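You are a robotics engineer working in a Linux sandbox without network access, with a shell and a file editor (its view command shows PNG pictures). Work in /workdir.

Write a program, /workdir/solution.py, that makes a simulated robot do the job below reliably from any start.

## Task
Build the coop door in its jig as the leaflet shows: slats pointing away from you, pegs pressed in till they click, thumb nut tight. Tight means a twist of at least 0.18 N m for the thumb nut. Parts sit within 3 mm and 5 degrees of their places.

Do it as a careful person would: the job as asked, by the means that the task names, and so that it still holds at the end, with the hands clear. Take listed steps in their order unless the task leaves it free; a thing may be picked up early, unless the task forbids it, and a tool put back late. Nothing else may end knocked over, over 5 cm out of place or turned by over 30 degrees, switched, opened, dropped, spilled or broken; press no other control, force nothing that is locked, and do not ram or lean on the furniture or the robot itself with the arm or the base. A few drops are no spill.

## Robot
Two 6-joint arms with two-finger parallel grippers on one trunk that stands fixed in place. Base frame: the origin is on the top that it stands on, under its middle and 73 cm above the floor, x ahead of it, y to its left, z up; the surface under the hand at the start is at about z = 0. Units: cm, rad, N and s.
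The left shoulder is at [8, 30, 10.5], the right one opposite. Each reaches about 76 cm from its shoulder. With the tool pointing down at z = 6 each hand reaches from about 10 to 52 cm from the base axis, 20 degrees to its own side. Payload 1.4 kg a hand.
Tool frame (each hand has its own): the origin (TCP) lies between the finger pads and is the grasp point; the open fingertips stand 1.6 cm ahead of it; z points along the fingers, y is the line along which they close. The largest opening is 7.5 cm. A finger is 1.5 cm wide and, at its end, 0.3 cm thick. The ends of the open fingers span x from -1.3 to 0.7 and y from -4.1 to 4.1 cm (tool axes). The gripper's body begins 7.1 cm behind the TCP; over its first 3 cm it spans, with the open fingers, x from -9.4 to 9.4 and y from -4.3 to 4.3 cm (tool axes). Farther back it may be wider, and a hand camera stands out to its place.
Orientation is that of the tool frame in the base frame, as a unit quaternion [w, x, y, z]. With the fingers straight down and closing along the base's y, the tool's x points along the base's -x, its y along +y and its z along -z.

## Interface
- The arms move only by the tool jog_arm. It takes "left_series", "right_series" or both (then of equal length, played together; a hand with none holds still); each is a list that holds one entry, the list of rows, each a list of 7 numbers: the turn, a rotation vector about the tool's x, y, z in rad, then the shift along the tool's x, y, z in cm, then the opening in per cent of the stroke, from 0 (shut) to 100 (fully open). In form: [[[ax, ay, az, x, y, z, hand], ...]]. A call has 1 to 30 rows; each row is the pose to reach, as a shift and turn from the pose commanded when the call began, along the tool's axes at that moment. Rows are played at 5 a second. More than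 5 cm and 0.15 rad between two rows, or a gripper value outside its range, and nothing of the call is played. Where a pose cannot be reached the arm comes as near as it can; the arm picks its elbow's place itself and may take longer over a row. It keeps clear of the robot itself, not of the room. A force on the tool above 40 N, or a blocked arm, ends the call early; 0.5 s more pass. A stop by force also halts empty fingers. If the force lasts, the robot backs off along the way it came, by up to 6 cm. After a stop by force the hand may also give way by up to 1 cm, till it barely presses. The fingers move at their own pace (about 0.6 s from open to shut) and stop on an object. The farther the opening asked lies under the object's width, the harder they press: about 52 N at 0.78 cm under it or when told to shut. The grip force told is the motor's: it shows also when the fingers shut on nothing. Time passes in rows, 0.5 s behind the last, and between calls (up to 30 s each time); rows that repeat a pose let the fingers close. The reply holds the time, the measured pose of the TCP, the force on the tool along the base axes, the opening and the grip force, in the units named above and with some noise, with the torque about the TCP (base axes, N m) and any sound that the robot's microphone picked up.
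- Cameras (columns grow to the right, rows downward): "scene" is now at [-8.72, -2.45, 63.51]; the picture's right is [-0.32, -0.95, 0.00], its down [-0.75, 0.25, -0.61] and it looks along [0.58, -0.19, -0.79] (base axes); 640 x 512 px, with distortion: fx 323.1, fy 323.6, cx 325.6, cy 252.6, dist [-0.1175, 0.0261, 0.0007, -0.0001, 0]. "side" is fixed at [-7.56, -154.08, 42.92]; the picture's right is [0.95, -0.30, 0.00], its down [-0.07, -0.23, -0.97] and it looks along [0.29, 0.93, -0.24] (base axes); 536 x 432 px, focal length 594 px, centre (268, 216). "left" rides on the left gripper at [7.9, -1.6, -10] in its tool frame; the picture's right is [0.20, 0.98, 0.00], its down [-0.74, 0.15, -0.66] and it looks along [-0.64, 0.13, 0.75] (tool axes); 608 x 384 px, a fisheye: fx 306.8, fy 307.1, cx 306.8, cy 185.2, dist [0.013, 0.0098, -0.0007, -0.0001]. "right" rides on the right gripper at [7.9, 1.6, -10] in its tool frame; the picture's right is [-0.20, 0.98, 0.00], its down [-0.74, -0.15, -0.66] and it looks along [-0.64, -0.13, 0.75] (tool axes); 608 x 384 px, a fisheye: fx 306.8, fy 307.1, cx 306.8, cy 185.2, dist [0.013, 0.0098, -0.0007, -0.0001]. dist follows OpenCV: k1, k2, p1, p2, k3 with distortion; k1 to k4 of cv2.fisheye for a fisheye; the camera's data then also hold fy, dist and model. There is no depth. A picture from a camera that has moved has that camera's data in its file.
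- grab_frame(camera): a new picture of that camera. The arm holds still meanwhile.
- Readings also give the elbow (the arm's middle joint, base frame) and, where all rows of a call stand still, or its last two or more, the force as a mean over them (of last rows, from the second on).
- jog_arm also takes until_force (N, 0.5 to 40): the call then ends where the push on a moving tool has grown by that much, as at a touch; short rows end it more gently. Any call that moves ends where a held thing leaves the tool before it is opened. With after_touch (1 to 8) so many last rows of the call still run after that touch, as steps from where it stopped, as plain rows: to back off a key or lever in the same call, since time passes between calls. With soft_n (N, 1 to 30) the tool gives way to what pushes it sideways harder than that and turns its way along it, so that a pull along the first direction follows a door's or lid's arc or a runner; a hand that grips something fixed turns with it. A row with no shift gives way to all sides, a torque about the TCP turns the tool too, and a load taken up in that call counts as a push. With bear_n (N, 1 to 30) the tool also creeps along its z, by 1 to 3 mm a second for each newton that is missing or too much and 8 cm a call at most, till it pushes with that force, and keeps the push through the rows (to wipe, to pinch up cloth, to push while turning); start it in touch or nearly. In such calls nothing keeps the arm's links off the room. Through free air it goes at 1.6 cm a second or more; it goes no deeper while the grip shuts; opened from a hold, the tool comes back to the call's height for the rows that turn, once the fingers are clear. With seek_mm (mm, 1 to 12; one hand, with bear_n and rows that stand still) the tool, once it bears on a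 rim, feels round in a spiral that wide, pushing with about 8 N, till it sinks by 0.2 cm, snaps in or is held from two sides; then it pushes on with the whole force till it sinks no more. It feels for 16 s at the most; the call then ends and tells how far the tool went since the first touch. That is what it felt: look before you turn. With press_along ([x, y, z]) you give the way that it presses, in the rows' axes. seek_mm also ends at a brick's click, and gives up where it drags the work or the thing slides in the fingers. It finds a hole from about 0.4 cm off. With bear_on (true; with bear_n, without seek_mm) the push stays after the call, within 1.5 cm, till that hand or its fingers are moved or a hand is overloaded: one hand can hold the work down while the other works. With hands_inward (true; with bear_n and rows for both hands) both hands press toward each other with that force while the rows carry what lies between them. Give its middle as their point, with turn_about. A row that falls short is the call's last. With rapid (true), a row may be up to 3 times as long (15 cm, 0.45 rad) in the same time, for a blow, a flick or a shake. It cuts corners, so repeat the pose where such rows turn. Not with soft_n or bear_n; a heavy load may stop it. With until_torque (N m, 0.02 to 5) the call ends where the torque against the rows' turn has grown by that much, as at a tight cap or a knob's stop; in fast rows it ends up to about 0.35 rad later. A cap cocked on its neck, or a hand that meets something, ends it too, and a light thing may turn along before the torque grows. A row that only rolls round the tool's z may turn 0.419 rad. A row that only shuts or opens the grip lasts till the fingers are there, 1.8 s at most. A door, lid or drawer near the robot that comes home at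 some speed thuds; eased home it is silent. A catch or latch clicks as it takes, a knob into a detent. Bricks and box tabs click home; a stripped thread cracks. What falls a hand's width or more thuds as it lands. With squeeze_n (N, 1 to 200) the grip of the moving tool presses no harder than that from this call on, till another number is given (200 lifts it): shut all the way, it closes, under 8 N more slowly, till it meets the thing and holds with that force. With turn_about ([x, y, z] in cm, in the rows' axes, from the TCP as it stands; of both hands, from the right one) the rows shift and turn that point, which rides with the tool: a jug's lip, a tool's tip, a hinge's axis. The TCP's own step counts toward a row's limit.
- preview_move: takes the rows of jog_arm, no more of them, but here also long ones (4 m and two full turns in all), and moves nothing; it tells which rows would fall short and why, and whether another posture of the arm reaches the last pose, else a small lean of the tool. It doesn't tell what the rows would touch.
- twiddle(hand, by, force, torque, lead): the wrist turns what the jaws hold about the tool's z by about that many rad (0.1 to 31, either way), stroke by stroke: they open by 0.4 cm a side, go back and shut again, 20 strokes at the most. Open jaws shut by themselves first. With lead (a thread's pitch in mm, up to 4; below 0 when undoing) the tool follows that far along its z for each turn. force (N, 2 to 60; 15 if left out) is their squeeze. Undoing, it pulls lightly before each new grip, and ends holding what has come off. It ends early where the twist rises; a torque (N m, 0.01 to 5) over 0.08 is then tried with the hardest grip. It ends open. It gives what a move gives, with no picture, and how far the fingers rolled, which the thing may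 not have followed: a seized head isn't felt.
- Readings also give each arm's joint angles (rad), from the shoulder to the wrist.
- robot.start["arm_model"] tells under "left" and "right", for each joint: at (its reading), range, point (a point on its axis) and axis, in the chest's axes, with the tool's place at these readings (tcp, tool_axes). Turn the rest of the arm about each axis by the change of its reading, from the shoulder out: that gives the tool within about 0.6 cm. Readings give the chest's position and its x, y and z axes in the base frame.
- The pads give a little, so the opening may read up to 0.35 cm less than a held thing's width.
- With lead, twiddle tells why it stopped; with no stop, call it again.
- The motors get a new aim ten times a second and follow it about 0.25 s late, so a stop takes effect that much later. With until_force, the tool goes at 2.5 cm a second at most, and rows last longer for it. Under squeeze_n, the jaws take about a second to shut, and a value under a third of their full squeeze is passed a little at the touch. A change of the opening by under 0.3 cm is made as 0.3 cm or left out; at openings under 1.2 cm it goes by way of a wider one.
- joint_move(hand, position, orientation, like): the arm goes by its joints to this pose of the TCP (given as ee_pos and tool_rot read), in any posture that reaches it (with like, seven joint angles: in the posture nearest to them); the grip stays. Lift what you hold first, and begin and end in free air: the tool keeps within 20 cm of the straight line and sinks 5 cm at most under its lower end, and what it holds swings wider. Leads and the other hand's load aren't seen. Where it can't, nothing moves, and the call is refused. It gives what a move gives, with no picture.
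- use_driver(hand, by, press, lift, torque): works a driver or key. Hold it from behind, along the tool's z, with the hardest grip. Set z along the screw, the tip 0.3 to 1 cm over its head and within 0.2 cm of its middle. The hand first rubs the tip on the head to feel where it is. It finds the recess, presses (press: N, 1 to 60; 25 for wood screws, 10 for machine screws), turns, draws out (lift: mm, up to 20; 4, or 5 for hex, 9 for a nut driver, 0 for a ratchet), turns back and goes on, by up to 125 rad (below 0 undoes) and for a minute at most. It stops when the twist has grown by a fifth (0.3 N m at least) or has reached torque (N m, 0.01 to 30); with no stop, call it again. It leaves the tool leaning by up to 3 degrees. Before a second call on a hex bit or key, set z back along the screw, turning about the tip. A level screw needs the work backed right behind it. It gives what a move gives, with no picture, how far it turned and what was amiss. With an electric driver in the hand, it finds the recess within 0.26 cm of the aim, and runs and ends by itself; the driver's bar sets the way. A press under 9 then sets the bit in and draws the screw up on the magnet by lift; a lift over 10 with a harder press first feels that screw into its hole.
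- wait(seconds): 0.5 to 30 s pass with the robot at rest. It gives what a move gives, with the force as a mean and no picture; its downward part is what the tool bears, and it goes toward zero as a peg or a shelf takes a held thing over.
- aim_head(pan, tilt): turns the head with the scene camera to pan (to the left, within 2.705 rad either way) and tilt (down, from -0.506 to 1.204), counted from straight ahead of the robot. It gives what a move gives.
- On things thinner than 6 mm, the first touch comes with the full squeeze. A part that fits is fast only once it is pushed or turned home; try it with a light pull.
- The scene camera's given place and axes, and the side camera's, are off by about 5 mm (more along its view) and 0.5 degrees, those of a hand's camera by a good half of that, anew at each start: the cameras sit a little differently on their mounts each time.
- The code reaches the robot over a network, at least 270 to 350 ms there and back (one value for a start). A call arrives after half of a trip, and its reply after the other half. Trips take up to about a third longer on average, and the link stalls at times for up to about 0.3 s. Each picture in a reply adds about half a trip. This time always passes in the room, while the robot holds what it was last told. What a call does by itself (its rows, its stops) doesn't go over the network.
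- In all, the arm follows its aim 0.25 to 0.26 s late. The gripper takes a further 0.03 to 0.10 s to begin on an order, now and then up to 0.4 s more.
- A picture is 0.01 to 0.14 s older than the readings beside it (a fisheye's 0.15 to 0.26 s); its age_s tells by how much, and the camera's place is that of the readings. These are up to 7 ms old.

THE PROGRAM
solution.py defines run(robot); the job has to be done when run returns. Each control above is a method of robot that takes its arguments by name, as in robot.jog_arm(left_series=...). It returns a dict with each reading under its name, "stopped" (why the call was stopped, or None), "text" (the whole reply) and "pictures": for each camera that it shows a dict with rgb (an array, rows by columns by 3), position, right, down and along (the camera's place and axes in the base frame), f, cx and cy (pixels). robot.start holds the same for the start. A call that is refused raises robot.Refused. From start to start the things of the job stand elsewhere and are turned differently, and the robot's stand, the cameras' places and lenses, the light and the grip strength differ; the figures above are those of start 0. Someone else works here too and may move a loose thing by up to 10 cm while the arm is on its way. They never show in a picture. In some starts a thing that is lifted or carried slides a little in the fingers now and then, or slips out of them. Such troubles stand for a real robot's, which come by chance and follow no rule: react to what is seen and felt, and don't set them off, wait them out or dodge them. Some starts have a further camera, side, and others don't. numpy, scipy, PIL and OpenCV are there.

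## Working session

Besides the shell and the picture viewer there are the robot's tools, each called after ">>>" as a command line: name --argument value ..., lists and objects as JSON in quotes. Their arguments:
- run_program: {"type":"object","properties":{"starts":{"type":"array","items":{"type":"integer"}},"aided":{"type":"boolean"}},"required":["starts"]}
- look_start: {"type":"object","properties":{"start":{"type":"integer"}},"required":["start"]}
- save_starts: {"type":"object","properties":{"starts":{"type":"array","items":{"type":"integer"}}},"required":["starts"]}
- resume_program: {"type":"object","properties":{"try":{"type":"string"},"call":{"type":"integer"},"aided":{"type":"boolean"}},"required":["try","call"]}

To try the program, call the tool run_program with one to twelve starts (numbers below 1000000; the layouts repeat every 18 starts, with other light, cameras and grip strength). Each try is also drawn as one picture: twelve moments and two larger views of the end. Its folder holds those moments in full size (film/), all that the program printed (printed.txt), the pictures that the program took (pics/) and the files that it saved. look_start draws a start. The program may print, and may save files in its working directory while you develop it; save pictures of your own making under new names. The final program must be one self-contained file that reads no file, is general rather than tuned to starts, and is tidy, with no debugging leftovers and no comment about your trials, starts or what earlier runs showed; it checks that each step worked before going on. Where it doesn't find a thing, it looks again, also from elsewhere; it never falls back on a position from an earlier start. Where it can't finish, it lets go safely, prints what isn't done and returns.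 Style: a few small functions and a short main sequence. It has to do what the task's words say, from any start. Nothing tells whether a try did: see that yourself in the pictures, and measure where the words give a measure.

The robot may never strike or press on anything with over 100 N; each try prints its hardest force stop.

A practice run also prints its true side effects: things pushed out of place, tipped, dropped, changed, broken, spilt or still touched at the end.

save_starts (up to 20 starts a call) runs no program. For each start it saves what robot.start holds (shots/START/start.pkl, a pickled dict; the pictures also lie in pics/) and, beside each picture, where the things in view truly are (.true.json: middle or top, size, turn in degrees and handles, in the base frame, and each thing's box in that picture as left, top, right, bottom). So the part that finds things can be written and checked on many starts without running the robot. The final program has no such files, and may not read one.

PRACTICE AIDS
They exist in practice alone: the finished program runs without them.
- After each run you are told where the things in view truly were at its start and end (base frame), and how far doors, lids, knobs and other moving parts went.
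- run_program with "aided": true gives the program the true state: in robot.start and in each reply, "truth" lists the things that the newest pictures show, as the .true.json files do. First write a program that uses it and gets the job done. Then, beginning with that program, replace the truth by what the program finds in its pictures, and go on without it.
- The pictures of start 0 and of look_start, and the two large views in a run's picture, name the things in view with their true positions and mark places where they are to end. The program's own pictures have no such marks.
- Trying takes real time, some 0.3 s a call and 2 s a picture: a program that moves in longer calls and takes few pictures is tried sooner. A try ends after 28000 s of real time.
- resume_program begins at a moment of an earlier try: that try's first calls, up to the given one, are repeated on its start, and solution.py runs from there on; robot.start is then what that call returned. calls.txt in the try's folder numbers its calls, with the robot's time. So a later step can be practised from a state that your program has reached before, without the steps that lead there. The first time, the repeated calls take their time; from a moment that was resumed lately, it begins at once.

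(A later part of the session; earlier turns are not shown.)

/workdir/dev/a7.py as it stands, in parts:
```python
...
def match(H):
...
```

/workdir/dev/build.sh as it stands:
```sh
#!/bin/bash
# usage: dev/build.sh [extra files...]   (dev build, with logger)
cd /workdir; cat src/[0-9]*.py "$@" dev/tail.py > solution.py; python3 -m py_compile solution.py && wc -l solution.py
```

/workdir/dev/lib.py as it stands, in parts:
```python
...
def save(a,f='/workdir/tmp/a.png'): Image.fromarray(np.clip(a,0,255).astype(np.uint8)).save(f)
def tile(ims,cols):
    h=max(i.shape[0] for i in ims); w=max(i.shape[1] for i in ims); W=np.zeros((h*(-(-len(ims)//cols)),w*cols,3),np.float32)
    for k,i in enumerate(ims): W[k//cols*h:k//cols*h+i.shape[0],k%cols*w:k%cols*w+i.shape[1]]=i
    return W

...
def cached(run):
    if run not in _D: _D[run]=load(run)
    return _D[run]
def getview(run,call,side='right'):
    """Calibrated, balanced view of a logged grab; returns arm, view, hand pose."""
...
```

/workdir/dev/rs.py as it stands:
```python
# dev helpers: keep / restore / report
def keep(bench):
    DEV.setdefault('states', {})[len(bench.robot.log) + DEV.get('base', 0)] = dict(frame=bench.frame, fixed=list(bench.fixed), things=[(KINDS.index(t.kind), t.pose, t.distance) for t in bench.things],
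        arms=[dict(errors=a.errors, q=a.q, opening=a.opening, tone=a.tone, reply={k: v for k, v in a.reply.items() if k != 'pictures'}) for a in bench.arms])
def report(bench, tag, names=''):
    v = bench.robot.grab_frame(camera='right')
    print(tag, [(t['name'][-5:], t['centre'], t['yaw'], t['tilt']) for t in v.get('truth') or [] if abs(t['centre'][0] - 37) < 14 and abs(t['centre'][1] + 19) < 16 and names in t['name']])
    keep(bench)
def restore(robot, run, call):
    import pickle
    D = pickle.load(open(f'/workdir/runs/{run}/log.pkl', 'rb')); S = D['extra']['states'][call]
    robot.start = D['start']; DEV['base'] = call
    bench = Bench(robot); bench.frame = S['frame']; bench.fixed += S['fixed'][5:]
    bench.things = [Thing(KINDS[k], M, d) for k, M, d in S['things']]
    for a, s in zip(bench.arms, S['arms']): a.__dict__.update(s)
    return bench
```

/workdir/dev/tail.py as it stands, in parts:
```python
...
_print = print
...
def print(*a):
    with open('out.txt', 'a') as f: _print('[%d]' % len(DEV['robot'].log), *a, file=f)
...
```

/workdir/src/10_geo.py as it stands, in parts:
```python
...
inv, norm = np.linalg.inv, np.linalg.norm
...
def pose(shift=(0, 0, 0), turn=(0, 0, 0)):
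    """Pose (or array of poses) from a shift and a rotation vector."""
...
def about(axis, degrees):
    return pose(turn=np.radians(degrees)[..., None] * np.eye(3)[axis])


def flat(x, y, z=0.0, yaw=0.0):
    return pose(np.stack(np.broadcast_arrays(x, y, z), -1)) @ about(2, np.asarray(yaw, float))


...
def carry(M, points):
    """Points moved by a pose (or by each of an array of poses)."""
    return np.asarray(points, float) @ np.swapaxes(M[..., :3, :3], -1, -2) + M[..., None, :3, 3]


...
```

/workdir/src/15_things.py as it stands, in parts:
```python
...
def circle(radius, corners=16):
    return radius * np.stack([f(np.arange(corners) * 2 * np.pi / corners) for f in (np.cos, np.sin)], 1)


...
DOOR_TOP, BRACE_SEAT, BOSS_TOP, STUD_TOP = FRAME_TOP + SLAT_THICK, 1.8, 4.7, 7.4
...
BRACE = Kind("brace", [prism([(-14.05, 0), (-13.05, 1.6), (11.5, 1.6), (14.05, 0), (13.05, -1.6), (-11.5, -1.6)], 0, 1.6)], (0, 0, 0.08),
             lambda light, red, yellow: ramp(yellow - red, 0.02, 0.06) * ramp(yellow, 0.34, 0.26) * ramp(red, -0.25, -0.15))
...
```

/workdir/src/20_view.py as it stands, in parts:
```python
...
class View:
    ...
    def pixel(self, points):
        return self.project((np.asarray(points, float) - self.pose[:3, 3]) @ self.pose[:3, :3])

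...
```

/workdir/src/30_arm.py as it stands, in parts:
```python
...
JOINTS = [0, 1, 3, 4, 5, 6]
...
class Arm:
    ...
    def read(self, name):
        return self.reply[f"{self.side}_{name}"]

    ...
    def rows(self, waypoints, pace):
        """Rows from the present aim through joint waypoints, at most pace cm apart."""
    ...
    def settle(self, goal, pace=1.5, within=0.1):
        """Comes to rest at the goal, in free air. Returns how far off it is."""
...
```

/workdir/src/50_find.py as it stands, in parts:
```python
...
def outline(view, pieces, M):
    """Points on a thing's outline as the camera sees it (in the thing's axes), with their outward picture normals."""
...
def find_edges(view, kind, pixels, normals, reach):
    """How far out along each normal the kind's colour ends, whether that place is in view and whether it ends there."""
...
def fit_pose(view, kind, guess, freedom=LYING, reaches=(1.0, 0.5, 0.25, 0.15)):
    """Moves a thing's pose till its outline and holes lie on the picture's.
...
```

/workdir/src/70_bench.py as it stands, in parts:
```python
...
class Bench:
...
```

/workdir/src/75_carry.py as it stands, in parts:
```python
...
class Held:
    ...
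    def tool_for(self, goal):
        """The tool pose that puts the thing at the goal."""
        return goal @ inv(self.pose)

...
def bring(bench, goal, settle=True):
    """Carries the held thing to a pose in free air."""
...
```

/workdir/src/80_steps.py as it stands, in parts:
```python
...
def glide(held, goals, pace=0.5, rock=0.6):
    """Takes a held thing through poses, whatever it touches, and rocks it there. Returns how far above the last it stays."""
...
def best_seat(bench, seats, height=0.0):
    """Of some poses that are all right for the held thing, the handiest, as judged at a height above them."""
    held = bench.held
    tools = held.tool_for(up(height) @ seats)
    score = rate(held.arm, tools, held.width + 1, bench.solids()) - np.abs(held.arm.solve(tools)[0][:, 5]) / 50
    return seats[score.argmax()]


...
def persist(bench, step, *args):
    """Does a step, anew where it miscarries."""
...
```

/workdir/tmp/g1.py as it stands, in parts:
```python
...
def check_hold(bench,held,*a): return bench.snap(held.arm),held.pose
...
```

```bash
cd /workdir && grep -h "stopped" runs/0{09,1,2}*/out.txt runs/00*/printed.txt 2>/dev/null | cut -c1-170 | sort | uniq | head -20; awk '{n=substr($1,2)+0} n>=2148&&n<=2170' runs/018_start7/out.txt | cut -c1-200; export OMP_NUM_THREADS=1; python3 - <<'E'
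exec(open('dev/lib.py').read())
D=cached('018_start7')
for i in range(2152,2159):
    e=D['log'][i-1]; r=e['reply']; print(i,e['name'],r.get('t'),r.get('right_ee_pos'),r.get('right_gripper_width'),len(e['args'].get('right_series',[[]])[0]),r.get('heard'))
for run,cs in (('018_start1',(301,302,314,315,326,327)),('018_start5',(926,927,937,938,949,950))):
    D=cached(run)
    for i in cs:
        r=D['log'][i-1]['reply']; print(i,r['right_ee_pos'],np.array(r['right_joint angles'])[JOINTS]*1000)
E
grep -l "left the tool" runs/*/printed.txt runs/*/out.txt 2>/dev/null
```

```text
1 jog_arm t 1.7 real 0.8 stopped None []
10 grab_frame t None real 0.8 stopped None ['right']
11 jog_arm t 14.5 real 1.4 stopped None []
12 grab_frame t None real 0.7 stopped None ['right']
13 jog_arm t 17.1 real 0.9 stopped None []
14 grab_frame t None real 0.9 stopped None ['right']
15 jog_arm t 22.9 real 2.2 stopped None []
16 grab_frame t None real 1.6 stopped None ['right']
17 jog_arm t 26.1 real 1.2 stopped None []
18 grab_frame t None real 0.8 stopped None ['right']
19 jog_arm t 29.3 real 1.1 stopped None []
2 grab_frame t None real 0.8 stopped None ['right']
20 grab_frame t None real 0.9 stopped None ['right']
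21 jog_arm t 32.3 real 1.0 stopped None []
22 jog_arm t 35.6 real 1.3 stopped None []
23 grab_frame t None real 1.1 stopped None ['left']
24 grab_frame t None real 0.5 stopped None ['side']
25 grab_frame t None real 0.7 stopped None ['scene']
26 jog_arm t 39.6 real 1.0 stopped None []
27 grab_frame t None real 0.7 stopped None ['left']
[2149]    LOST ['                  ~~~~~^^^^^^^^^^^^', '  File "solution.py", line 1165, in fetch']
[2149] TROUBLE peg 8 it keeps going wrong
[2150] peg 8 [('n peg', [27.5, -22.1, 4.0], 114.0, 1), ('n peg', [46.5, -9.8, 4.0], 117.0, 0), ('n peg', [46.5, -22.2, 4.0], -75.0, 0), ('n peg', [46.5, -28.4, 4.0], -88.0, 0), ('n peg', [27.5, -28.3,
[2150] STEP turn button
[2156]    take turn button [ 14.78 -43.05   0.  ] -4 off [-0.09  0.03 -0.04] width 1.88
[2157]   [2157] jog_arm stopped: stopped in row 5 (right hand): the held thing left the tool; the commanded pose is now the measured one
[2157]    LOST ['           ~~~~~~~~~^^^^^^^^^^^^^^^^^^^^^^^^^^^^^^^^^^^^^^^^^^^^^^^^^^^^^^^^', '  File "solution.py", line 361, in play']
[2162]    take turn button [ 15.33 -43.57   0.  ] 8 off [0.01 0.   0.06] width 1.88
[2166]    hold turn button shown 0.51 agreed 0.96 [-0.    0.6   0.22  0.26  0.01 -0.02]
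[2168]    glide [-0.16  0.04  0.45] [ 0.05  0.06 -0.01] F [0.1, 0.1, 12.5] [0.05, 0.0, -0.01] 1.88
[2169]    glide [0.19 0.06 0.12] [-0.07 -0.39  0.1 ] F [-4.4, -0.4, -1.9] [-0.02, 0.0, 0.0] 1.88
2152 jog_arm 7205.3 [15.57, -43.15, 4.67] 7.48 1 None
2153 grab_frame None None None 0 None
2154 jog_arm 7207.9 [13.72, -43.09, 5.65] 3.3 5 None
2155 jog_arm 7213.1 [13.75, -43.16, 2.08] 3.3 22 None
2156 jog_arm 7215.2 [13.76, -43.15, 2.08] 1.88 5 None
2157 jog_arm 7217.1 [13.99, -43.26, 5.43] 0.0 5 None
2158 jog_arm 7222.5 [15.6, -43.11, 4.53] 7.5 22 None
301 [46.08, -21.98, 9.48] [  80.  501. 1321. 1297. 1548. 1604.]
302 [45.6, -21.77, 8.42] [  80.  499. 1367. 1269. 1536. 1602.]
314 [46.22, -21.92, 9.41] [  82.  508. 1314. 1297. 1548. 1602.]
315 [45.78, -21.9, 8.47] [  77.  490. 1381. 1248. 1532. 1602.]
326 [46.27, -21.89, 9.45] [  82.  504. 1316. 1293. 1546. 1606.]
327 [46.22, -21.73, 8.39] [  80.  503. 1363. 1246. 1536. 1606.]
926 [27.72, -22.42, 9.36] [ 152. -216. 2142. 1199. 1578. 1754.]
927 [27.03, -22.4, 8.09] [ 154. -216. 2194. 1168. 1573. 1754.]
937 [27.67, -22.38, 9.33] [ 154. -220. 2147. 1194. 1576. 1752.]
938 [27.29, -22.43, 7.97] [ 152. -216. 2197. 1152. 1574. 1752.]
949 [27.69, -22.4, 9.38] [ 155. -220. 2143. 1197. 1581. 1758.]
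950 [27.3, -22.22, 8.06] [ 154. -222. 2201. 1148. 1566. 1756.]
runs/012_start16/out.txt
runs/018_start7/out.txt
```

```bash
cd /workdir && export OMP_NUM_THREADS=1 && cat > dev/e9.py <<'E'


def run(robot):
    bench = Bench(robot); persist(bench, Bench.survey); keep(bench)
    print('frame', bench.frame[:2, 3], [t.kind.name[-4:] for t in bench.things])
    held = persist(bench, fetch, BRACE)
    seat0 = best_seat(bench, bench.frame @ flat(0, 0, BRACE_SEAT, np.array([-58.0, 122.0])), 3)
    way = -np.sign(held.pose[0, 0]); tip = flat(way * BRACE.length / 2, 0); rng = np.random.default_rng(int(abs(bench.frame[0, 3]) * 1000))
    V = [(1.2, 1.32, -1.5, 3.0, 0.12), (1.8, 1.32, -1.5, 3.5, 0.12), (1.5, 0.5, 0.5, 3.5, 0.12), (1.5, 0.0, 1.5, 3.5, 0.12)]
    res = []
    for n in range(12):
        push, height, pitch, swing, pace = V[n % 4]
        d = rng.uniform(-1, 1, 3) * [0.25, 0.25, 1.0] * (n > 3)
        seat = seat0 @ flat(d[0], d[1], 0, d[2])
        def slanted(ahead, height, pitch, yaw=0.0):
            return seat @ tip @ flat(way * ahead, way * max(ahead, 0) / 4, height, yaw) @ about(1, way * pitch) @ inv(tip)
        print('TRY', n, V[n % 4], d)
        bring(bench, slanted(-0.8, 2.5, 7), False)
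        seen = check_hold(bench, held, [1.0, 0.1, 0.15, 0, 0.05, 0.01])[1]
        held.arm.settle(held.tool_for(slanted(-0.8, 0.7, 6)))
        glide(held, [slanted(push, 0.7, 6)], 0.3)
        glide(held, [slanted(push, height, pitch)], 0.3, 0)
        glide(held, [slanted(push, height, pitch, yaw) for yaw in (swing, -swing, 0)], pace)
        z = glide(held, [slanted(0.3, -0.2, 0)])
        res.append('%d:%.2f' % (n % 4, z))
        glide(held, [slanted(0, 0.5, 1), slanted(0, 0.7, 6), slanted(-0.8, 2.5, 7)], rock=0)
    _print(*res); print('RES', *res)
E
dev/build.sh dev/rs.py dev/e9.py; python3 - <<'E'
import numpy as np
# rows(): pace also limits the turn; check the row count for a slow sweep
print(open('/workdir/src/30_arm.py').read().count('pace'))
E
```

```text
1493 solution.py
13
```

>>> run_program --starts '[1,5,7,9,2,16]' --aided true

```text
start 1: the program ran to its end; ended at 770 s after 205 calls; force stops 0; side effects: door brace is still touched; picture: runs/021_start1/film.png
truly, at the start (base frame, cm): pointed brace middle [27.9, -41.5, 0.8], turned -179.0 degrees; pointed slat middle [43.9, 5.3, 0.6], turned -88.0 degrees; pointed slat middle [26.3, 13.2, 0.6], turned -87.0 degrees; pointed slat middle [42.5, 22.1, 0.6], turned -87.0 degrees; pointed slat middle [36.2, 34.2, 0.6], turned 86.0 degrees; turn button middle [18.7, -54.9, 0.6], turned 176.0 degrees; wooden peg middle [51.8, -61.3, 0.7], turned -30.0 degrees; wooden peg middle [56.3, -46.1, 0.7], turned 159.0 degrees; wooden peg middle [60.0, -61.2, 0.7], turned 172.0 degrees; wooden peg middle [37.0, -49.4, 0.7], turned 34.0 degrees; wooden peg middle [52.9, -51.6, 0.7], turned -119.0 degrees; wooden peg middle [41.0, -63.5, 0.7], turned -111.0 degrees; wooden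 peg middle [34.9, -69.1, 0.7], turned -170.0 degrees; wooden peg middle [39.3, -72.9, 0.7], turned 14.0 degrees; thumb nut middle [7.4, -54.7, 0.8], turned 67.0 degrees; peg block middle [28.0, -57.5, 1.1], turned -90.0 degrees
truly, at the end (base frame, cm): pointed brace middle [36.7, -18.5, 6.7], turned 122.0 degrees; pointed slat middle [43.9, 5.3, 0.6], turned -88.0 degrees; pointed slat middle [26.3, 13.2, 0.6], turned -87.0 degrees; pointed slat middle [42.5, 22.1, 0.6], turned -87.0 degrees; pointed slat middle [36.2, 34.2, 0.6], turned 86.0 degrees; turn button middle [18.7, -54.9, 0.6], turned 176.0 degrees; wooden peg middle [51.8, -61.3, 0.7], turned -30.0 degrees; wooden peg middle [56.3, -46.1, 0.7], turned 159.0 degrees; wooden peg middle [60.0, -61.2, 0.7], turned 172.0 degrees; wooden peg middle [37.0, -49.4, 0.7], turned 34.0 degrees; wooden peg middle [52.9, -51.6, 0.7], turned -119.0 degrees; wooden peg middle [41.0, -63.5, 0.7], turned -111.0 degrees; wooden peg middle [34.9, -69.1, 0.7], turned -170.0 degrees; wooden peg middle [39.3, -72.9, 0.7], turned 14.0 degrees; thumb nut middle [7.4, -54.7, 0.8], turned 67.0 degrees; door frame middle [37.1, -19.1, 4.3], turned -90.0 degrees
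0:0.12 1:0.13 2:0.11 3:0.73 0:0.19 1:0.12 2:0.09 3:0.70 0:0.07 1:0.16 2:0.05 3:0.71
calls 205 cpu 31

start 5: the program ran to its end; ended at 757 s after 203 calls; force stops 0; side effects: door brace is still touched; picture: runs/021_start5/film.png
truly, at the start (base frame, cm): pointed brace middle [30.3, -42.2, 0.8], turned 2.0 degrees; pointed slat middle [37.2, 4.8, 0.6], turned -81.0 degrees; pointed slat middle [37.6, 14.3, 0.6], turned -92.0 degrees; pointed slat middle [27.4, 23.8, 0.6], turned -94.0 degrees; pointed slat middle [39.6, 35.8, 0.6], turned 97.0 degrees; turn button middle [39.9, -54.7, 0.6], turned 134.0 degrees; wooden peg middle [57.3, -39.5, 0.7], turned 64.0 degrees; wooden peg middle [7.2, -44.3, 0.7], turned -104.0 degrees; wooden peg middle [10.6, -52.9, 0.7], turned 89.0 degrees; wooden peg middle [47.7, -56.2, 0.7], turned -142.0 degrees; wooden peg middle [18.5, -51.0, 0.7], turned -131.0 degrees; wooden peg middle [12.8, -59.1, 0.7], turned -82.0 degrees; wooden peg middle [29.6, -70.1, 0.7], turned 109.0 degrees; wooden peg middle [16.0, -65.0, 0.7], turned -96.0 degrees; thumb nut middle [36.7, -69.9, 0.8], turned -64.0 degrees; door frame middle [37.0, -19.0, 4.3], turned -90.0 degrees
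truly, at the end (base frame, cm): pointed brace middle [36.6, -18.5, 6.1], turned -58.0 degrees; pointed slat middle [37.2, 4.8, 0.6], turned -81.0 degrees; pointed slat middle [37.6, 14.3, 0.6], turned -92.0 degrees; pointed slat middle [27.4, 23.8, 0.6], turned -94.0 degrees; pointed slat middle [39.6, 35.8, 0.6], turned 97.0 degrees; turn button middle [39.9, -54.7, 0.6], turned 134.0 degrees; wooden peg middle [57.3, -39.5, 0.7], turned 64.0 degrees; wooden peg middle [7.2, -44.3, 0.7], turned -104.0 degrees; wooden peg middle [10.6, -52.9, 0.7], turned 89.0 degrees; wooden peg middle [47.7, -56.2, 0.7], turned -142.0 degrees; wooden peg middle [18.5, -51.0, 0.7], turned -131.0 degrees; wooden peg middle [12.8, -59.1, 0.7], turned -82.0 degrees; wooden peg middle [29.6, -70.1, 0.7], turned 109.0 degrees; wooden peg middle [16.0, -65.0, 0.7], turned -96.0 degrees; thumb nut middle [36.7, -69.9, 0.8], turned -64.0 degrees; door frame middle [37.1, -19.1, 4.3], turned -90.0 degrees
0:0.28 1:0.93 2:0.99 3:0.91 0:0.94 1:0.91 2:0.93 3:0.49 0:0.95 1:0.90 2:0.93 3:0.92
calls 203 cpu 32

start 7: the program ran to its end; ended at 770 s after 207 calls; force stops 0; side effects: door brace is still touched; picture: runs/021_start7/film.png
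truly, at the start (base frame, cm): pointed brace middle [37.3, -43.9, 0.8], turned 3.0 degrees; pointed slat middle [34.1, 6.5, 0.6], turned -88.0 degrees; pointed slat middle [39.1, 13.8, 0.6], turned -90.0 degrees; pointed slat middle [37.1, 21.3, 0.6], turned -92.0 degrees; pointed slat middle [47.1, 30.1, 0.6], turned 93.0 degrees; turn button middle [14.3, -42.8, 0.6], turned -94.0 degrees; wooden peg middle [37.3, -57.2, 0.7], turned 29.0 degrees; wooden peg middle [36.7, -73.7, 0.7], turned 164.0 degrees; wooden peg middle [42.7, -68.6, 0.7], turned -22.0 degrees; wooden peg middle [28.3, -38.4, 0.6], turned -56.0 degrees; wooden peg middle [50.2, -58.6, 0.7], turned 127.0 degrees; wooden peg middle [5.4, -54.2, 0.7], turned 140.0 degrees; wooden peg middle [45.2, -50.1, 0.7], turned 34.0 degrees; wooden peg middle [15.2, -55.0, 0.7], turned -76.0 degrees; thumb nut middle [42.6, -55.5, 0.8], turned 179.0 degrees; peg block middle [28.0, -57.5, 1.1], turned -90.0 degrees
truly, at the end (base frame, cm): pointed brace middle [36.6, -18.6, 6.7], turned -58.0 degrees; pointed slat middle [34.1, 6.5, 0.6], turned -88.0 degrees; pointed slat middle [39.1, 13.8, 0.6], turned -90.0 degrees; pointed slat middle [37.1, 21.3, 0.6], turned -92.0 degrees; pointed slat middle [47.1, 30.1, 0.6], turned 93.0 degrees; turn button middle [14.3, -42.8, 0.6], turned -94.0 degrees; wooden peg middle [37.3, -57.2, 0.7], turned 29.0 degrees; wooden peg middle [36.7, -73.7, 0.7], turned 164.0 degrees; wooden peg middle [42.7, -68.6, 0.7], turned -22.0 degrees; wooden peg middle [28.3, -38.4, 0.6], turned -55.0 degrees; wooden peg middle [50.2, -58.6, 0.7], turned 127.0 degrees; wooden peg middle [5.4, -54.2, 0.7], turned 140.0 degrees; wooden peg middle [45.2, -50.1, 0.7], turned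 34.0 degrees; wooden peg middle [15.2, -55.0, 0.7], turned -76.0 degrees; thumb nut middle [42.6, -55.5, 0.8], turned 179.0 degrees; door frame middle [37.1, -19.1, 4.3], turned -90.0 degrees
0:0.32 1:0.89 2:0.89 3:0.77 0:0.21 1:0.92 2:0.78 3:0.10 0:0.11 1:0.08 2:0.74 3:0.71
calls 207 cpu 33

start 9: the program ran to its end; ended at 784 s after 212 calls; force stops 0; side effects: door brace is still touched; picture: runs/021_start9/film.png
truly, at the start (base frame, cm): pointed brace middle [28.2, -42.3, 0.8], turned -8.0 degrees; pointed slat middle [36.6, 5.3, 0.6], turned -87.0 degrees; pointed slat middle [28.4, 13.0, 0.6], turned -91.0 degrees; pointed slat middle [49.5, 21.3, 0.6], turned -90.0 degrees; pointed slat middle [37.5, 33.5, 0.6], turned 75.0 degrees; turn button middle [50.9, -62.9, 0.6], turned 69.0 degrees; wooden peg middle [42.7, -49.8, 0.7], turned -83.0 degrees; wooden peg middle [21.7, -68.9, 0.7], turned 156.0 degrees; wooden peg middle [36.6, -71.9, 0.7], turned 56.0 degrees; wooden peg middle [43.9, -56.9, 0.7], turned 121.0 degrees; wooden peg middle [14.8, -54.7, 0.7], turned -94.0 degrees; wooden peg middle [42.1, -75.1, 0.7], turned -156.0 degrees; wooden peg middle [38.7, -51.7, 0.7], turned 67.0 degrees; wooden peg middle [14.5, -61.1, 0.7], turned -115.0 degrees; thumb nut middle [48.4, -46.8, 0.8], turned -173.0 degrees; peg block middle [28.0, -57.5, 1.1], turned -90.0 degrees
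truly, at the end (base frame, cm): pointed brace middle [36.5, -18.5, 6.9], turned -58.0 degrees; pointed slat middle [36.6, 5.3, 0.6], turned -87.0 degrees; pointed slat middle [28.4, 13.0, 0.6], turned -91.0 degrees; pointed slat middle [49.5, 21.3, 0.6], turned -90.0 degrees; pointed slat middle [37.5, 33.5, 0.6], turned 75.0 degrees; turn button middle [50.9, -62.9, 0.6], turned 69.0 degrees; wooden peg middle [42.7, -49.8, 0.7], turned -83.0 degrees; wooden peg middle [21.7, -68.9, 0.7], turned 156.0 degrees; wooden peg middle [36.6, -71.9, 0.7], turned 56.0 degrees; wooden peg middle [43.9, -56.9, 0.7], turned 121.0 degrees; wooden peg middle [14.8, -54.7, 0.7], turned -94.0 degrees; wooden peg middle [42.1, -75.1, 0.7], turned -156.0 degrees; wooden peg middle [38.7, -51.7, 0.7], turned 67.0 degrees; wooden peg middle [14.5, -61.1, 0.7], turned -115.0 degrees; thumb nut middle [48.4, -46.8, 0.8], turned -173.0 degrees; door frame middle [37.1, -19.1, 4.3], turned -90.0 degrees
0:0.11 1:0.08 2:0.04 3:0.66 0:0.08 1:0.01 2:-0.01 3:0.62 0:0.70 1:0.78 2:0.03 3:0.61
calls 212 cpu 34

start 2: the program ran to its end; ended at 757 s after 200 calls; force stops 0; side effects: door brace is still touched; picture: runs/021_start2/film.png
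truly, at the start (base frame, cm): pointed brace middle [46.3, -43.5, 0.8], turned 2.0 degrees; pointed slat middle [33.0, 6.4, 0.6], turned -88.0 degrees; pointed slat middle [29.4, 16.6, 0.6], turned -82.0 degrees; pointed slat middle [38.0, 37.8, 0.6], turned 91.0 degrees; pointed slat middle [34.9, 26.9, 0.6], turned -86.0 degrees; turn button middle [23.3, -73.0, 0.6], turned -154.0 degrees; wooden peg middle [54.8, -54.5, 0.7], turned -14.0 degrees; wooden peg middle [19.0, -35.6, 0.7], turned -105.0 degrees; wooden peg middle [13.7, -63.6, 0.7], turned 152.0 degrees; wooden peg middle [19.5, -64.3, 0.7], turned 101.0 degrees; wooden peg middle [47.3, -66.8, 0.7], turned -73.0 degrees; wooden peg middle [18.5, -26.0, 0.7], turned -134.0 degrees; wooden peg middle [6.6, -46.6, 0.7], turned 166.0 degrees; wooden peg middle [36.3, -49.5, 0.7], turned 138.0 degrees; thumb nut middle [36.4, -69.2, 0.8], turned -76.0 degrees; door frame middle [37.0, -19.0, 4.3], turned -90.0 degrees
truly, at the end (base frame, cm): pointed brace middle [36.5, -18.5, 6.9], turned -58.0 degrees; pointed slat middle [33.0, 6.4, 0.6], turned -88.0 degrees; pointed slat middle [29.4, 16.6, 0.6], turned -82.0 degrees; pointed slat middle [38.0, 37.8, 0.6], turned 91.0 degrees; pointed slat middle [34.9, 26.9, 0.6], turned -86.0 degrees; turn button middle [23.3, -73.0, 0.6], turned -154.0 degrees; wooden peg middle [54.8, -54.5, 0.7], turned -14.0 degrees; wooden peg middle [19.0, -35.6, 0.7], turned -105.0 degrees; wooden peg middle [13.7, -63.6, 0.7], turned 152.0 degrees; wooden peg middle [19.5, -64.3, 0.7], turned 101.0 degrees; wooden peg middle [47.3, -66.8, 0.7], turned -73.0 degrees; wooden peg middle [18.5, -26.0, 0.7], turned -134.0 degrees; wooden peg middle [6.6, -46.6, 0.7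], turned 166.0 degrees; wooden peg middle [36.3, -49.5, 0.7], turned 138.0 degrees; thumb nut middle [36.4, -69.2, 0.8], turned -76.0 degrees; door frame middle [37.1, -19.1, 4.3], turned -90.0 degrees
0:0.07 1:0.05 2:0.67 3:0.62 0:0.65 1:0.78 2:-0.00 3:0.61 0:0.60 1:0.01 2:0.06 3:0.57
calls 200 cpu 29

start 16: the program ran to its end; ended at 740 s after 197 calls; force stops 0; side effects: door brace is still touched; picture: runs/021_start16/film.png
truly, at the start (base frame, cm): pointed brace middle [44.6, -43.1, 0.8], turned -1.0 degrees; pointed slat middle [33.5, 5.8, 0.6], turned -93.0 degrees; pointed slat middle [39.2, 12.9, 0.6], turned -90.0 degrees; pointed slat middle [32.6, 21.7, 0.6], turned 96.0 degrees; pointed slat middle [36.2, 33.7, 0.6], turned 80.0 degrees; turn button middle [40.4, -53.3, 0.6], turned -37.0 degrees; wooden peg middle [19.5, -64.2, 0.7], turned -11.0 degrees; wooden peg middle [30.4, -69.2, 0.7], turned 174.0 degrees; wooden peg middle [56.4, -57.7, 0.7], turned -38.0 degrees; wooden peg middle [25.7, -42.3, 0.7], turned 167.0 degrees; wooden peg middle [26.7, -38.7, 0.6], turned -115.0 degrees; wooden peg middle [14.3, -23.8, 0.7], turned -5.0 degrees; wooden peg middle [47.8, -71.2, 0.7], turned -115.0 degrees; wooden peg middle [49.0, -50.1, 0.7], turned -107.0 degrees; thumb nut middle [39.0, -62.2, 0.8], turned -154.0 degrees; peg block middle [28.0, -57.5, 1.1], turned -90.0 degrees
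truly, at the end (base frame, cm): pointed brace middle [36.9, -18.6, 6.8], turned -58.0 degrees; pointed slat middle [33.5, 5.8, 0.6], turned -93.0 degrees; pointed slat middle [47.5, 16.0, 0.6], turned -91.0 degrees; pointed slat middle [32.6, 21.7, 0.6], turned 96.0 degrees; pointed slat middle [36.2, 33.7, 0.6], turned 80.0 degrees; turn button middle [40.4, -53.3, 0.6], turned -37.0 degrees; wooden peg middle [19.5, -64.2, 0.7], turned -11.0 degrees; wooden peg middle [30.4, -69.2, 0.7], turned 174.0 degrees; wooden peg middle [56.4, -57.7, 0.7], turned -38.0 degrees; wooden peg middle [25.7, -42.3, 0.7], turned 167.0 degrees; wooden peg middle [26.7, -38.7, 0.6], turned -115.0 degrees; wooden peg middle [14.3, -23.8, 0.7], turned -5.0 degrees; wooden peg middle [47.8, -71.2, 0.7], turned -115.0 degrees; wooden peg middle [49.0, -50.1, 0.7], turned -107.0 degrees; thumb nut middle [39.0, -62.2, 0.8], turned -154.0 degrees; door frame middle [37.1, -19.1, 4.3], turned -90.0 degrees
0:0.06 1:0.76 2:0.04 3:0.69 0:0.00 1:0.01 2:0.78 3:0.64 0:0.63 1:0.01 2:0.68 3:-0.01
calls 197 cpu 31
```

```bash
cd /workdir && export OMP_NUM_THREADS=1 && cat > tmp/j2.py <<'E'
import sys,re
for run in sys.argv[1:]:
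    print('==',run); line=''
    for l in open(f'/workdir/runs/{run}/out.txt'):
        t=l.split(']',1)[1].strip(); v=[float(x) for x in re.findall(r'-?\d+\.\d*',t)]
        if t.startswith('TRY'):
            if line: print(line)
            line='%d d(%5.2f %5.2f %4.1f)'%(int(t.split()[1])%4,*v[-3:]); k=0
        elif line and t.startswith('hold'): line+=' H(%.2f p%4.1f x%5.2f z%5.2f)'%(v[1],v[3],v[5],v[7])
        elif line and t.startswith('glide'):
            k+=1
            if k<5:
                a=v[0]*0.53-v[1]*0.848; b=v[0]*0.848+v[1]*0.53
                line+=' | %5.2f %5.2f %5.2f p%4.1f y%4.1f'%(a,b,v[2],v[4],v[5]) if k<4 else ' | %5.2f'%v[2]
    print(line)
E
python3 tmp/j2.py 021_start1 021_start5 021_start2 021_start16
```

```text
== 021_start1
0 d(-0.00  0.00 -0.0) H(0.65 p 0.1 x 0.13 z 0.09) | -0.84 -0.30  0.02 p 2.2 y 0.0 | -0.92 -0.42 -0.01 p 2.8 y 0.8 | -0.75 -0.27 -0.15 p 1.8 y-0.1 |  0.12
1 d(-0.00 -0.00  0.0) H(0.15 p 0.9 x 0.04 z 0.07) | -1.41 -0.51  0.11 p 3.4 y-0.1 | -1.42 -0.61 -0.05 p 3.8 y 0.8 | -1.32 -0.40 -0.12 p 3.2 y-0.2 |  0.13
2 d(-0.00  0.00 -0.0) H(0.44 p 0.2 x 0.14 z 0.09) | -1.11 -0.38  0.03 p 2.9 y-0.1 | -1.17 -0.48  0.20 p 3.6 y 0.6 | -1.03 -0.33 -0.07 p 2.6 y-0.2 |  0.11
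3 d(-0.00 -0.00 -0.0) H(0.72 p-0.0 x 0.06 z 0.09) | -1.07 -0.36  0.18 p 3.0 y-0.3 | -1.21 -0.42  0.35 p 4.1 y 0.3 | -1.07 -0.44  0.36 p 3.2 y 0.1 |  0.73
0 d(-0.07 -0.17  0.7) H(0.86 p 3.5 x-0.28 z 0.16) | -0.71 -0.21  0.20 p 1.9 y-0.5 | -0.77 -0.35 -0.01 p 2.5 y 0.5 | -0.63 -0.12 -0.05 p 1.8 y-0.8 |  0.19
1 d( 0.22 -0.04  0.6) H(0.53 p 1.5 x 0.41 z 0.12) | -1.54 -0.51  0.31 p 4.1 y-0.4 | -1.57 -0.73  0.02 p 4.8 y 0.8 | -1.46 -0.42 -0.05 p 4.0 y-0.6 |  0.12
2 d( 0.02  0.08  0.2) H(0.72 p-0.4 x-0.10 z 0.14) | -1.07 -0.48  0.25 p 2.5 y-0.3 | -1.19 -0.56  0.22 p 3.3 y 0.6 | -1.01 -0.43  0.07 p 2.4 y-0.1 |  0.09
3 d(-0.07 -0.05 -0.2) H(0.84 p 0.6 x 0.16 z 0.13) | -1.00 -0.31  0.10 p 2.6 y 0.0 | -1.14 -0.36  0.37 p 3.7 y 0.6 | -0.97 -0.37  0.30 p 2.8 y 0.3 |  0.70
0 d(-0.04  0.06  0.8) H(0.86 p 4.2 x 0.10 z 0.15) | -0.67 -0.43  0.18 p 2.0 y-0.6 | -0.87 -0.62 -0.16 p 2.7 y 0.8 | -0.63 -0.36 -0.08 p 2.0 y-0.7 |  0.07
1 d( 0.11  0.16  0.2) H(0.29 p 0.5 x 0.16 z 0.17) | -1.60 -0.59  0.28 p 4.1 y-0.0 | -1.60 -0.76  0.12 p 4.6 y 0.9 | -1.32 -0.58  0.03 p 3.6 y-0.5 |  0.16
2 d(-0.23 -0.19 -0.2) H(0.86 p 0.0 x 0.12 z 0.16) | -0.82 -0.18  0.15 p 2.3 y 0.0 | -0.99 -0.34  0.12 p 3.1 y 0.9 | -0.78 -0.14  0.01 p 2.0 y-0.1 |  0.05
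3 d( 0.04  0.13  0.3) H(0.72 p 1.1 x 0.37 z 0.14) | -1.23 -0.48  0.22 p 2.8 y-0.0 | -1.34 -0.66  0.40 p 4.1 y 0.6 | -1.13 -0.53  0.25 p 2.6 y-0.2 |  0.71
== 021_start5
0 d(-0.00 -0.00  0.0) H(0.59 p-0.3 x-0.12 z-0.14) | -0.90 -0.29  0.13 p 2.1 y-0.1 | -0.97 -0.43  0.08 p 2.9 y 0.9 | -0.82 -0.27 -0.03 p 2.1 y 0.1 |  0.28
1 d(-0.00  0.00 -0.0) H(0.59 p-1.1 x-0.63 z-0.27) | -1.39 -0.40  0.10 p 3.9 y-0.1 | -1.42 -0.52  0.28 p 4.5 y 0.6 | -1.36 -0.52  0.22 p 3.6 y 0.2 |  0.93
2 d(-0.00 -0.00 -0.0) H(0.82 p 1.7 x-0.70 z-0.21) | -1.13 -0.24  0.14 p 2.7 y-0.3 | -1.24 -0.46  0.59 p 3.5 y 0.8 | -1.06 -0.41  0.49 p 2.9 y 0.3 |  0.99
3 d( 0.00  0.00  0.0) H(0.71 p 2.9 x-1.14 z-0.22) | -1.12 -0.25  0.10 p 3.0 y-0.3 | -1.30 -0.39  0.70 p 3.4 y 0.6 | -1.11 -0.43  0.70 p 2.8 y 0.3 |  0.91
0 d(-0.01 -0.16  0.3) H(0.79 p 1.9 x-1.06 z-0.17) | -0.79 -0.05  0.04 p 2.2 y-0.5 | -0.94 -0.26  0.31 p 2.6 y 0.9 | -0.75 -0.17  0.23 p 1.8 y-0.0 |  0.94
1 d(-0.20 -0.18 -0.1) H(0.26 p 2.9 x-2.80 z-0.09) | -1.18 -0.13  0.11 p 3.0 y-0.1 | -1.27 -0.35  0.32 p 3.3 y 1.1 | -1.10 -0.29  0.23 p 2.7 y 0.3 |  0.91
2 d(-0.13  0.23  0.4) H(0.71 p 2.6 x-1.06 z-0.17) | -0.99 -0.51 -0.01 p 2.2 y-0.4 | -1.08 -0.68  0.58 p 2.8 y 0.6 | -0.93 -0.66  0.53 p 2.2 y 0.0 |  0.93
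3 d( 0.01  0.18 -0.7) H(0.79 p 2.3 x-1.32 z-0.13) | -1.08 -0.37  0.10 p 2.5 y 0.1 | -1.08 -0.43  0.12 p 2.7 y 0.4 | -1.08 -0.39  0.10 p 2.6 y 0.2 |  0.49
0 d( 0.14 -0.21 -0.8) H(0.71 p-0.0 x-0.50 z-0.30) | -0.94  0.03  0.06 p 1.9 y 0.5 | -1.02 -0.08  0.25 p 2.7 y 1.1 | -0.90 -0.08  0.23 p 2.0 y 1.0 |  0.95
1 d(-0.09 -0.21  0.2) H(0.86 p 2.6 x-0.94 z-0.24) | -1.24 -0.15  0.12 p 3.0 y-0.6 | -1.27 -0.41  0.28 p 3.5 y 0.8 | -1.19 -0.30  0.22 p 2.9 y 0.0 |  0.90
2 d(-0.21  0.13  0.4) H(0.77 p 2.9 x-0.69 z-0.21) | -0.84 -0.37  0.01 p 2.3 y-0.6 | -0.99 -0.58  0.56 p 2.9 y 0.7 | -0.82 -0.55  0.48 p 2.0 y-0.0 |  0.93
3 d(-0.00  0.07  0.7) H(0.74 p 2.7 x-1.06 z-0.16) | -1.03 -0.34  0.05 p 2.6 y-1.0 | -1.19 -0.59  0.77 p 3.2 y 0.4 | -1.03 -0.62  0.74 p 2.3 y 0.1 |  0.92
== 021_start2
0 d(-0.00 -0.00  0.0) H(0.71 p 0.4 x 0.07 z 0.13) | -0.90 -0.29  0.09 p 2.1 y 0.1 | -0.98 -0.39  0.01 p 2.7 y 1.0 | -0.81 -0.22 -0.01 p 2.1 y-0.0 |  0.07
1 d(-0.00 -0.00  0.0) H(0.71 p 0.2 x 0.40 z 0.10) | -1.45 -0.43  0.16 p 3.7 y-0.0 | -1.44 -0.51  0.09 p 4.2 y 0.8 | -1.39 -0.36 -0.09 p 3.5 y 0.0 |  0.05
2 d(-0.00 -0.00 -0.0) H(0.71 p 0.0 x 0.21 z 0.17) | -1.15 -0.33  0.11 p 3.0 y 0.0 | -1.20 -0.37  0.24 p 3.5 y 0.4 | -1.16 -0.37  0.16 p 3.0 y 0.4 |  0.67
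3 d( 0.00  0.00  0.0) H(0.75 p 4.5 x 0.18 z 0.17) | -1.13 -0.33  0.08 p 3.2 y 0.2 | -1.21 -0.35  0.27 p 3.7 y 0.6 | -1.15 -0.35  0.25 p 3.1 y 0.4 |  0.62
0 d( 0.21  0.14  0.4) H(0.55 p 4.2 x-0.12 z 0.23) | -1.02 -0.41  0.20 p 2.7 y-0.2 | -1.03 -0.48 -0.07 p 2.9 y 0.2 | -1.00 -0.35 -0.04 p 2.6 y-0.1 |  0.65
1 d( 0.10 -0.24  0.4) H(0.35 p 4.5 x-0.42 z 0.12) | -1.49 -0.25  0.23 p 3.9 y-0.1 | -1.51 -0.29 -0.02 p 4.6 y 0.4 | -1.45 -0.24 -0.06 p 3.8 y 0.1 |  0.78
2 d(-0.03 -0.22  0.4) H(0.89 p 3.2 x 0.63 z 0.19) | -1.10 -0.19  0.12 p 2.9 y 0.1 | -1.13 -0.28  0.08 p 3.3 y 0.6 | -1.05 -0.12 -0.02 p 2.9 y-0.1 | -0.00
3 d( 0.03 -0.10  0.9) H(0.48 p 0.1 x 0.47 z 0.22) | -1.14 -0.34  0.19 p 2.7 y-0.4 | -1.25 -0.42  0.27 p 3.5 y 0.4 | -1.14 -0.28  0.24 p 2.8 y-0.4 |  0.61
0 d( 0.12  0.20  0.7) H(0.55 p 4.1 x-0.03 z 0.25) | -0.92 -0.47  0.21 p 2.3 y-0.2 | -0.95 -0.55 -0.17 p 2.9 y 0.2 | -0.87 -0.46 -0.00 p 2.1 y-0.3 |  0.60
1 d(-0.15 -0.17 -0.7) H(0.82 p 3.7 x 0.12 z 0.30) | -1.21 -0.08  0.17 p 3.0 y 0.3 | -1.23 -0.14 -0.20 p 3.5 y 0.7 | -1.21 -0.12 -0.13 p 2.9 y 0.4 |  0.01
2 d( 0.20 -0.15 -0.9) H(0.85 p 2.0 x 1.11 z 0.18) | -1.35 -0.11  0.21 p 3.1 y 0.4 | -1.30 -0.12  0.04 p 3.3 y 0.7 | -1.28 -0.08 -0.06 p 3.1 y 0.6 |  0.06
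3 d(-0.18 -0.16  0.0) H(0.59 p-0.7 x 0.73 z 0.23) | -0.96 -0.20  0.08 p 2.5 y 0.0 | -1.09 -0.20  0.36 p 3.4 y 0.4 | -0.95 -0.21  0.16 p 2.4 y 0.1 |  0.57
== 021_start16
0 d(-0.00 -0.00  0.0) H(0.40 p 0.1 x 0.46 z 0.14) | -0.72 -0.33  0.09 p 1.8 y-0.1 | -0.87 -0.38  0.06 p 2.7 y 0.8 | -0.64 -0.25  0.00 p 1.7 y-0.2 |  0.06
1 d(-0.00 -0.00  0.0) H(0.71 p 1.2 x 0.69 z 0.13) | -1.46 -0.42  0.23 p 3.5 y 0.1 | -1.47 -0.63  0.13 p 4.0 y 1.0 | -1.40 -0.50  0.09 p 3.2 y 0.7 |  0.76
2 d( 0.00 -0.00  0.0) H(0.80 p 4.4 x 0.19 z 0.20) | -0.97 -0.37  0.14 p 2.5 y-0.2 | -0.98 -0.47  0.12 p 2.9 y 0.2 | -0.95 -0.34  0.03 p 2.4 y-0.1 |  0.04
3 d(-0.00 -0.00 -0.0) H(0.53 p 0.6 x 0.75 z 0.15) | -0.99 -0.40  0.09 p 2.6 y-0.1 | -1.16 -0.40  0.35 p 3.8 y 0.4 | -0.98 -0.46  0.27 p 2.5 y 0.1 |  0.69
0 d( 0.06 -0.05 -0.5) H(0.65 p 4.4 x 0.46 z 0.19) | -0.73 -0.13  0.15 p 1.9 y-0.1 | -0.76 -0.18 -0.08 p 2.3 y 0.3 | -0.67 -0.15 -0.04 p 2.0 y-0.1 |  0.00
1 d( 0.19 -0.20 -0.5) H(0.80 p 1.1 x 0.77 z 0.17) | -1.45 -0.31  0.24 p 3.7 y 0.2 | -1.43 -0.37  0.10 p 3.9 y 0.8 | -1.36 -0.19  0.01 p 3.5 y 0.1 |  0.01
2 d( 0.20 -0.22 -0.3) H(0.84 p-0.3 x 0.19 z 0.24) | -1.14 -0.20  0.11 p 2.8 y 0.1 | -1.21 -0.21  0.22 p 3.7 y 0.4 | -1.14 -0.23  0.14 p 2.9 y 0.3 |  0.78
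3 d( 0.17 -0.16  0.3) H(0.25 p 6.8 x-1.62 z 0.17) | -1.11 -0.32  0.14 p 2.8 y-0.2 | -1.27 -0.37  0.30 p 3.5 y 0.7 | -1.14 -0.27  0.22 p 2.5 y-0.2 |  0.64
0 d(-0.08 -0.19  0.1) H(0.78 p 4.4 x 0.58 z 0.21) | -0.56 -0.18  0.10 p 1.4 y-0.3 | -0.66 -0.24 -0.14 p 1.7 y 0.6 | -0.54 -0.20  0.01 p 1.5 y 0.1 |  0.63
1 d(-0.18 -0.01 -0.2) H(0.74 p 5.0 x 0.91 z 0.13) | -1.01 -0.42  0.09 p 2.5 y-0.1 | -1.05 -0.42 -0.15 p 3.0 y 0.2 | -1.02 -0.39 -0.10 p 2.7 y-0.0 |  0.01
2 d(-0.23  0.19 -0.1) H(0.71 p 2.3 x 1.08 z 0.19) | -0.91 -0.47  0.13 p 2.4 y-0.1 | -1.06 -0.60  0.08 p 3.2 y 0.7 | -0.88 -0.60  0.05 p 2.2 y 0.2 |  0.68
3 d( 0.17  0.02 -0.1) H(0.81 p 5.2 x 0.29 z 0.32) | -1.07 -0.36  0.12 p 2.6 y-0.5 | -1.13 -0.46  0.16 p 3.1 y 0.2 | -1.08 -0.36  0.01 p 2.8 y-0.3 | -0.01
```

```bash
cd /workdir && export OMP_NUM_THREADS=1 && grep -h -m1 "hold brace" runs/021*/out.txt runs/018*/out.txt | cut -c1-100; cat > tmp/j3.py <<'E'
exec(open('/workdir/dev/lib.py').read())
import re
ims=[]
for run in ['021_start1','021_start5','021_start7','021_start9','021_start2','021_start16']:
    L=open(f'runs/{run}/out.txt').read().split('\n')
    i=next(i for i,l in enumerate(L) if 'hold brace' in l); c=int(re.match(r'\[(\d+)',L[i]).group(1))
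    v=[float(x) for x in re.findall(r'-?\d+\.?\d*',L[i-1].split('brace')[1])]
    arm,view,hand=getview(run,c); M0=flat(*v[:4])
    M,sh,ag=fit_pose(view,BRACE,M0,np.array([0.5,0.1,0.05,0,0.002,0.01]),(0.35,0.25,0.15))
    im=view.rgb.copy(); p,n=outline(view,BRACE.pieces,M); px=view.pixel(carry(M,p)); s,shown,found=find_edges(view,BRACE,px,n,3)
    for (u,w),a,b,d in zip(px,shown,found,s): cv2.circle(im,(int(u*16),int(w*16)),24,(0,0,255) if not a else (0,255,0) if b and abs(d)<1.5 else (255,255,0) if b else (255,0,0),-1,shift=4)
    ims.append(cv2.resize(im[:300,170:450],None,fx=1.5,fy=1.5)); print(run,sh,ag)
save(tile(ims,3))
E
python3 tmp/j3.py
```

```text
[92]    hold brace shown 0.42 agreed 0.98 [ 0.    0.07 -0.26 -0.46  0.07  0.13]
[86]    hold brace shown 0.44 agreed 0.98 [0.   0.07 0.05 0.33 0.02 0.19]
[86]    hold brace shown 0.44 agreed 1.00 [ 0.    0.08 -0.06 -0.43  0.02  0.16]
[91]    hold brace shown 0.41 agreed 0.78 [-0.    0.05 -0.2   0.08  0.04  0.13]
[92]    hold brace shown 0.44 agreed 1.00 [-0.    0.06 -0.24 -0.16  0.08  0.13]
[96]    hold brace shown 0.42 agreed 0.86 [ 0.   -0.05  0.01  0.08 -0.07  0.12]
[96]    hold brace shown 0.42 agreed 0.91 [ 0.    0.05 -0.02 -0.27  0.06  0.14]
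[93]    hold brace shown 0.43 agreed 0.26 [ 0.    0.02 -0.47 -0.03  0.04  0.08]
[97]    hold brace shown 0.44 agreed 0.80 [-0.    0.03 -0.22  0.61  0.06  0.12]
[94]    hold brace shown 0.44 agreed 0.85 [-0.   -0.06  0.13 -0.15 -0.07  0.15]
021_start1 0.4215686274509804 0.9767441860465116
021_start5 0.4117647058823529 0.9
021_start7 0.4411764705882353 1.0
021_start9 0.42592592592592593 0.7214285714285714
021_start2 0.43137254901960786 0.9772727272727273
021_start16 0.4411764705882353 0.9555555555555556
```

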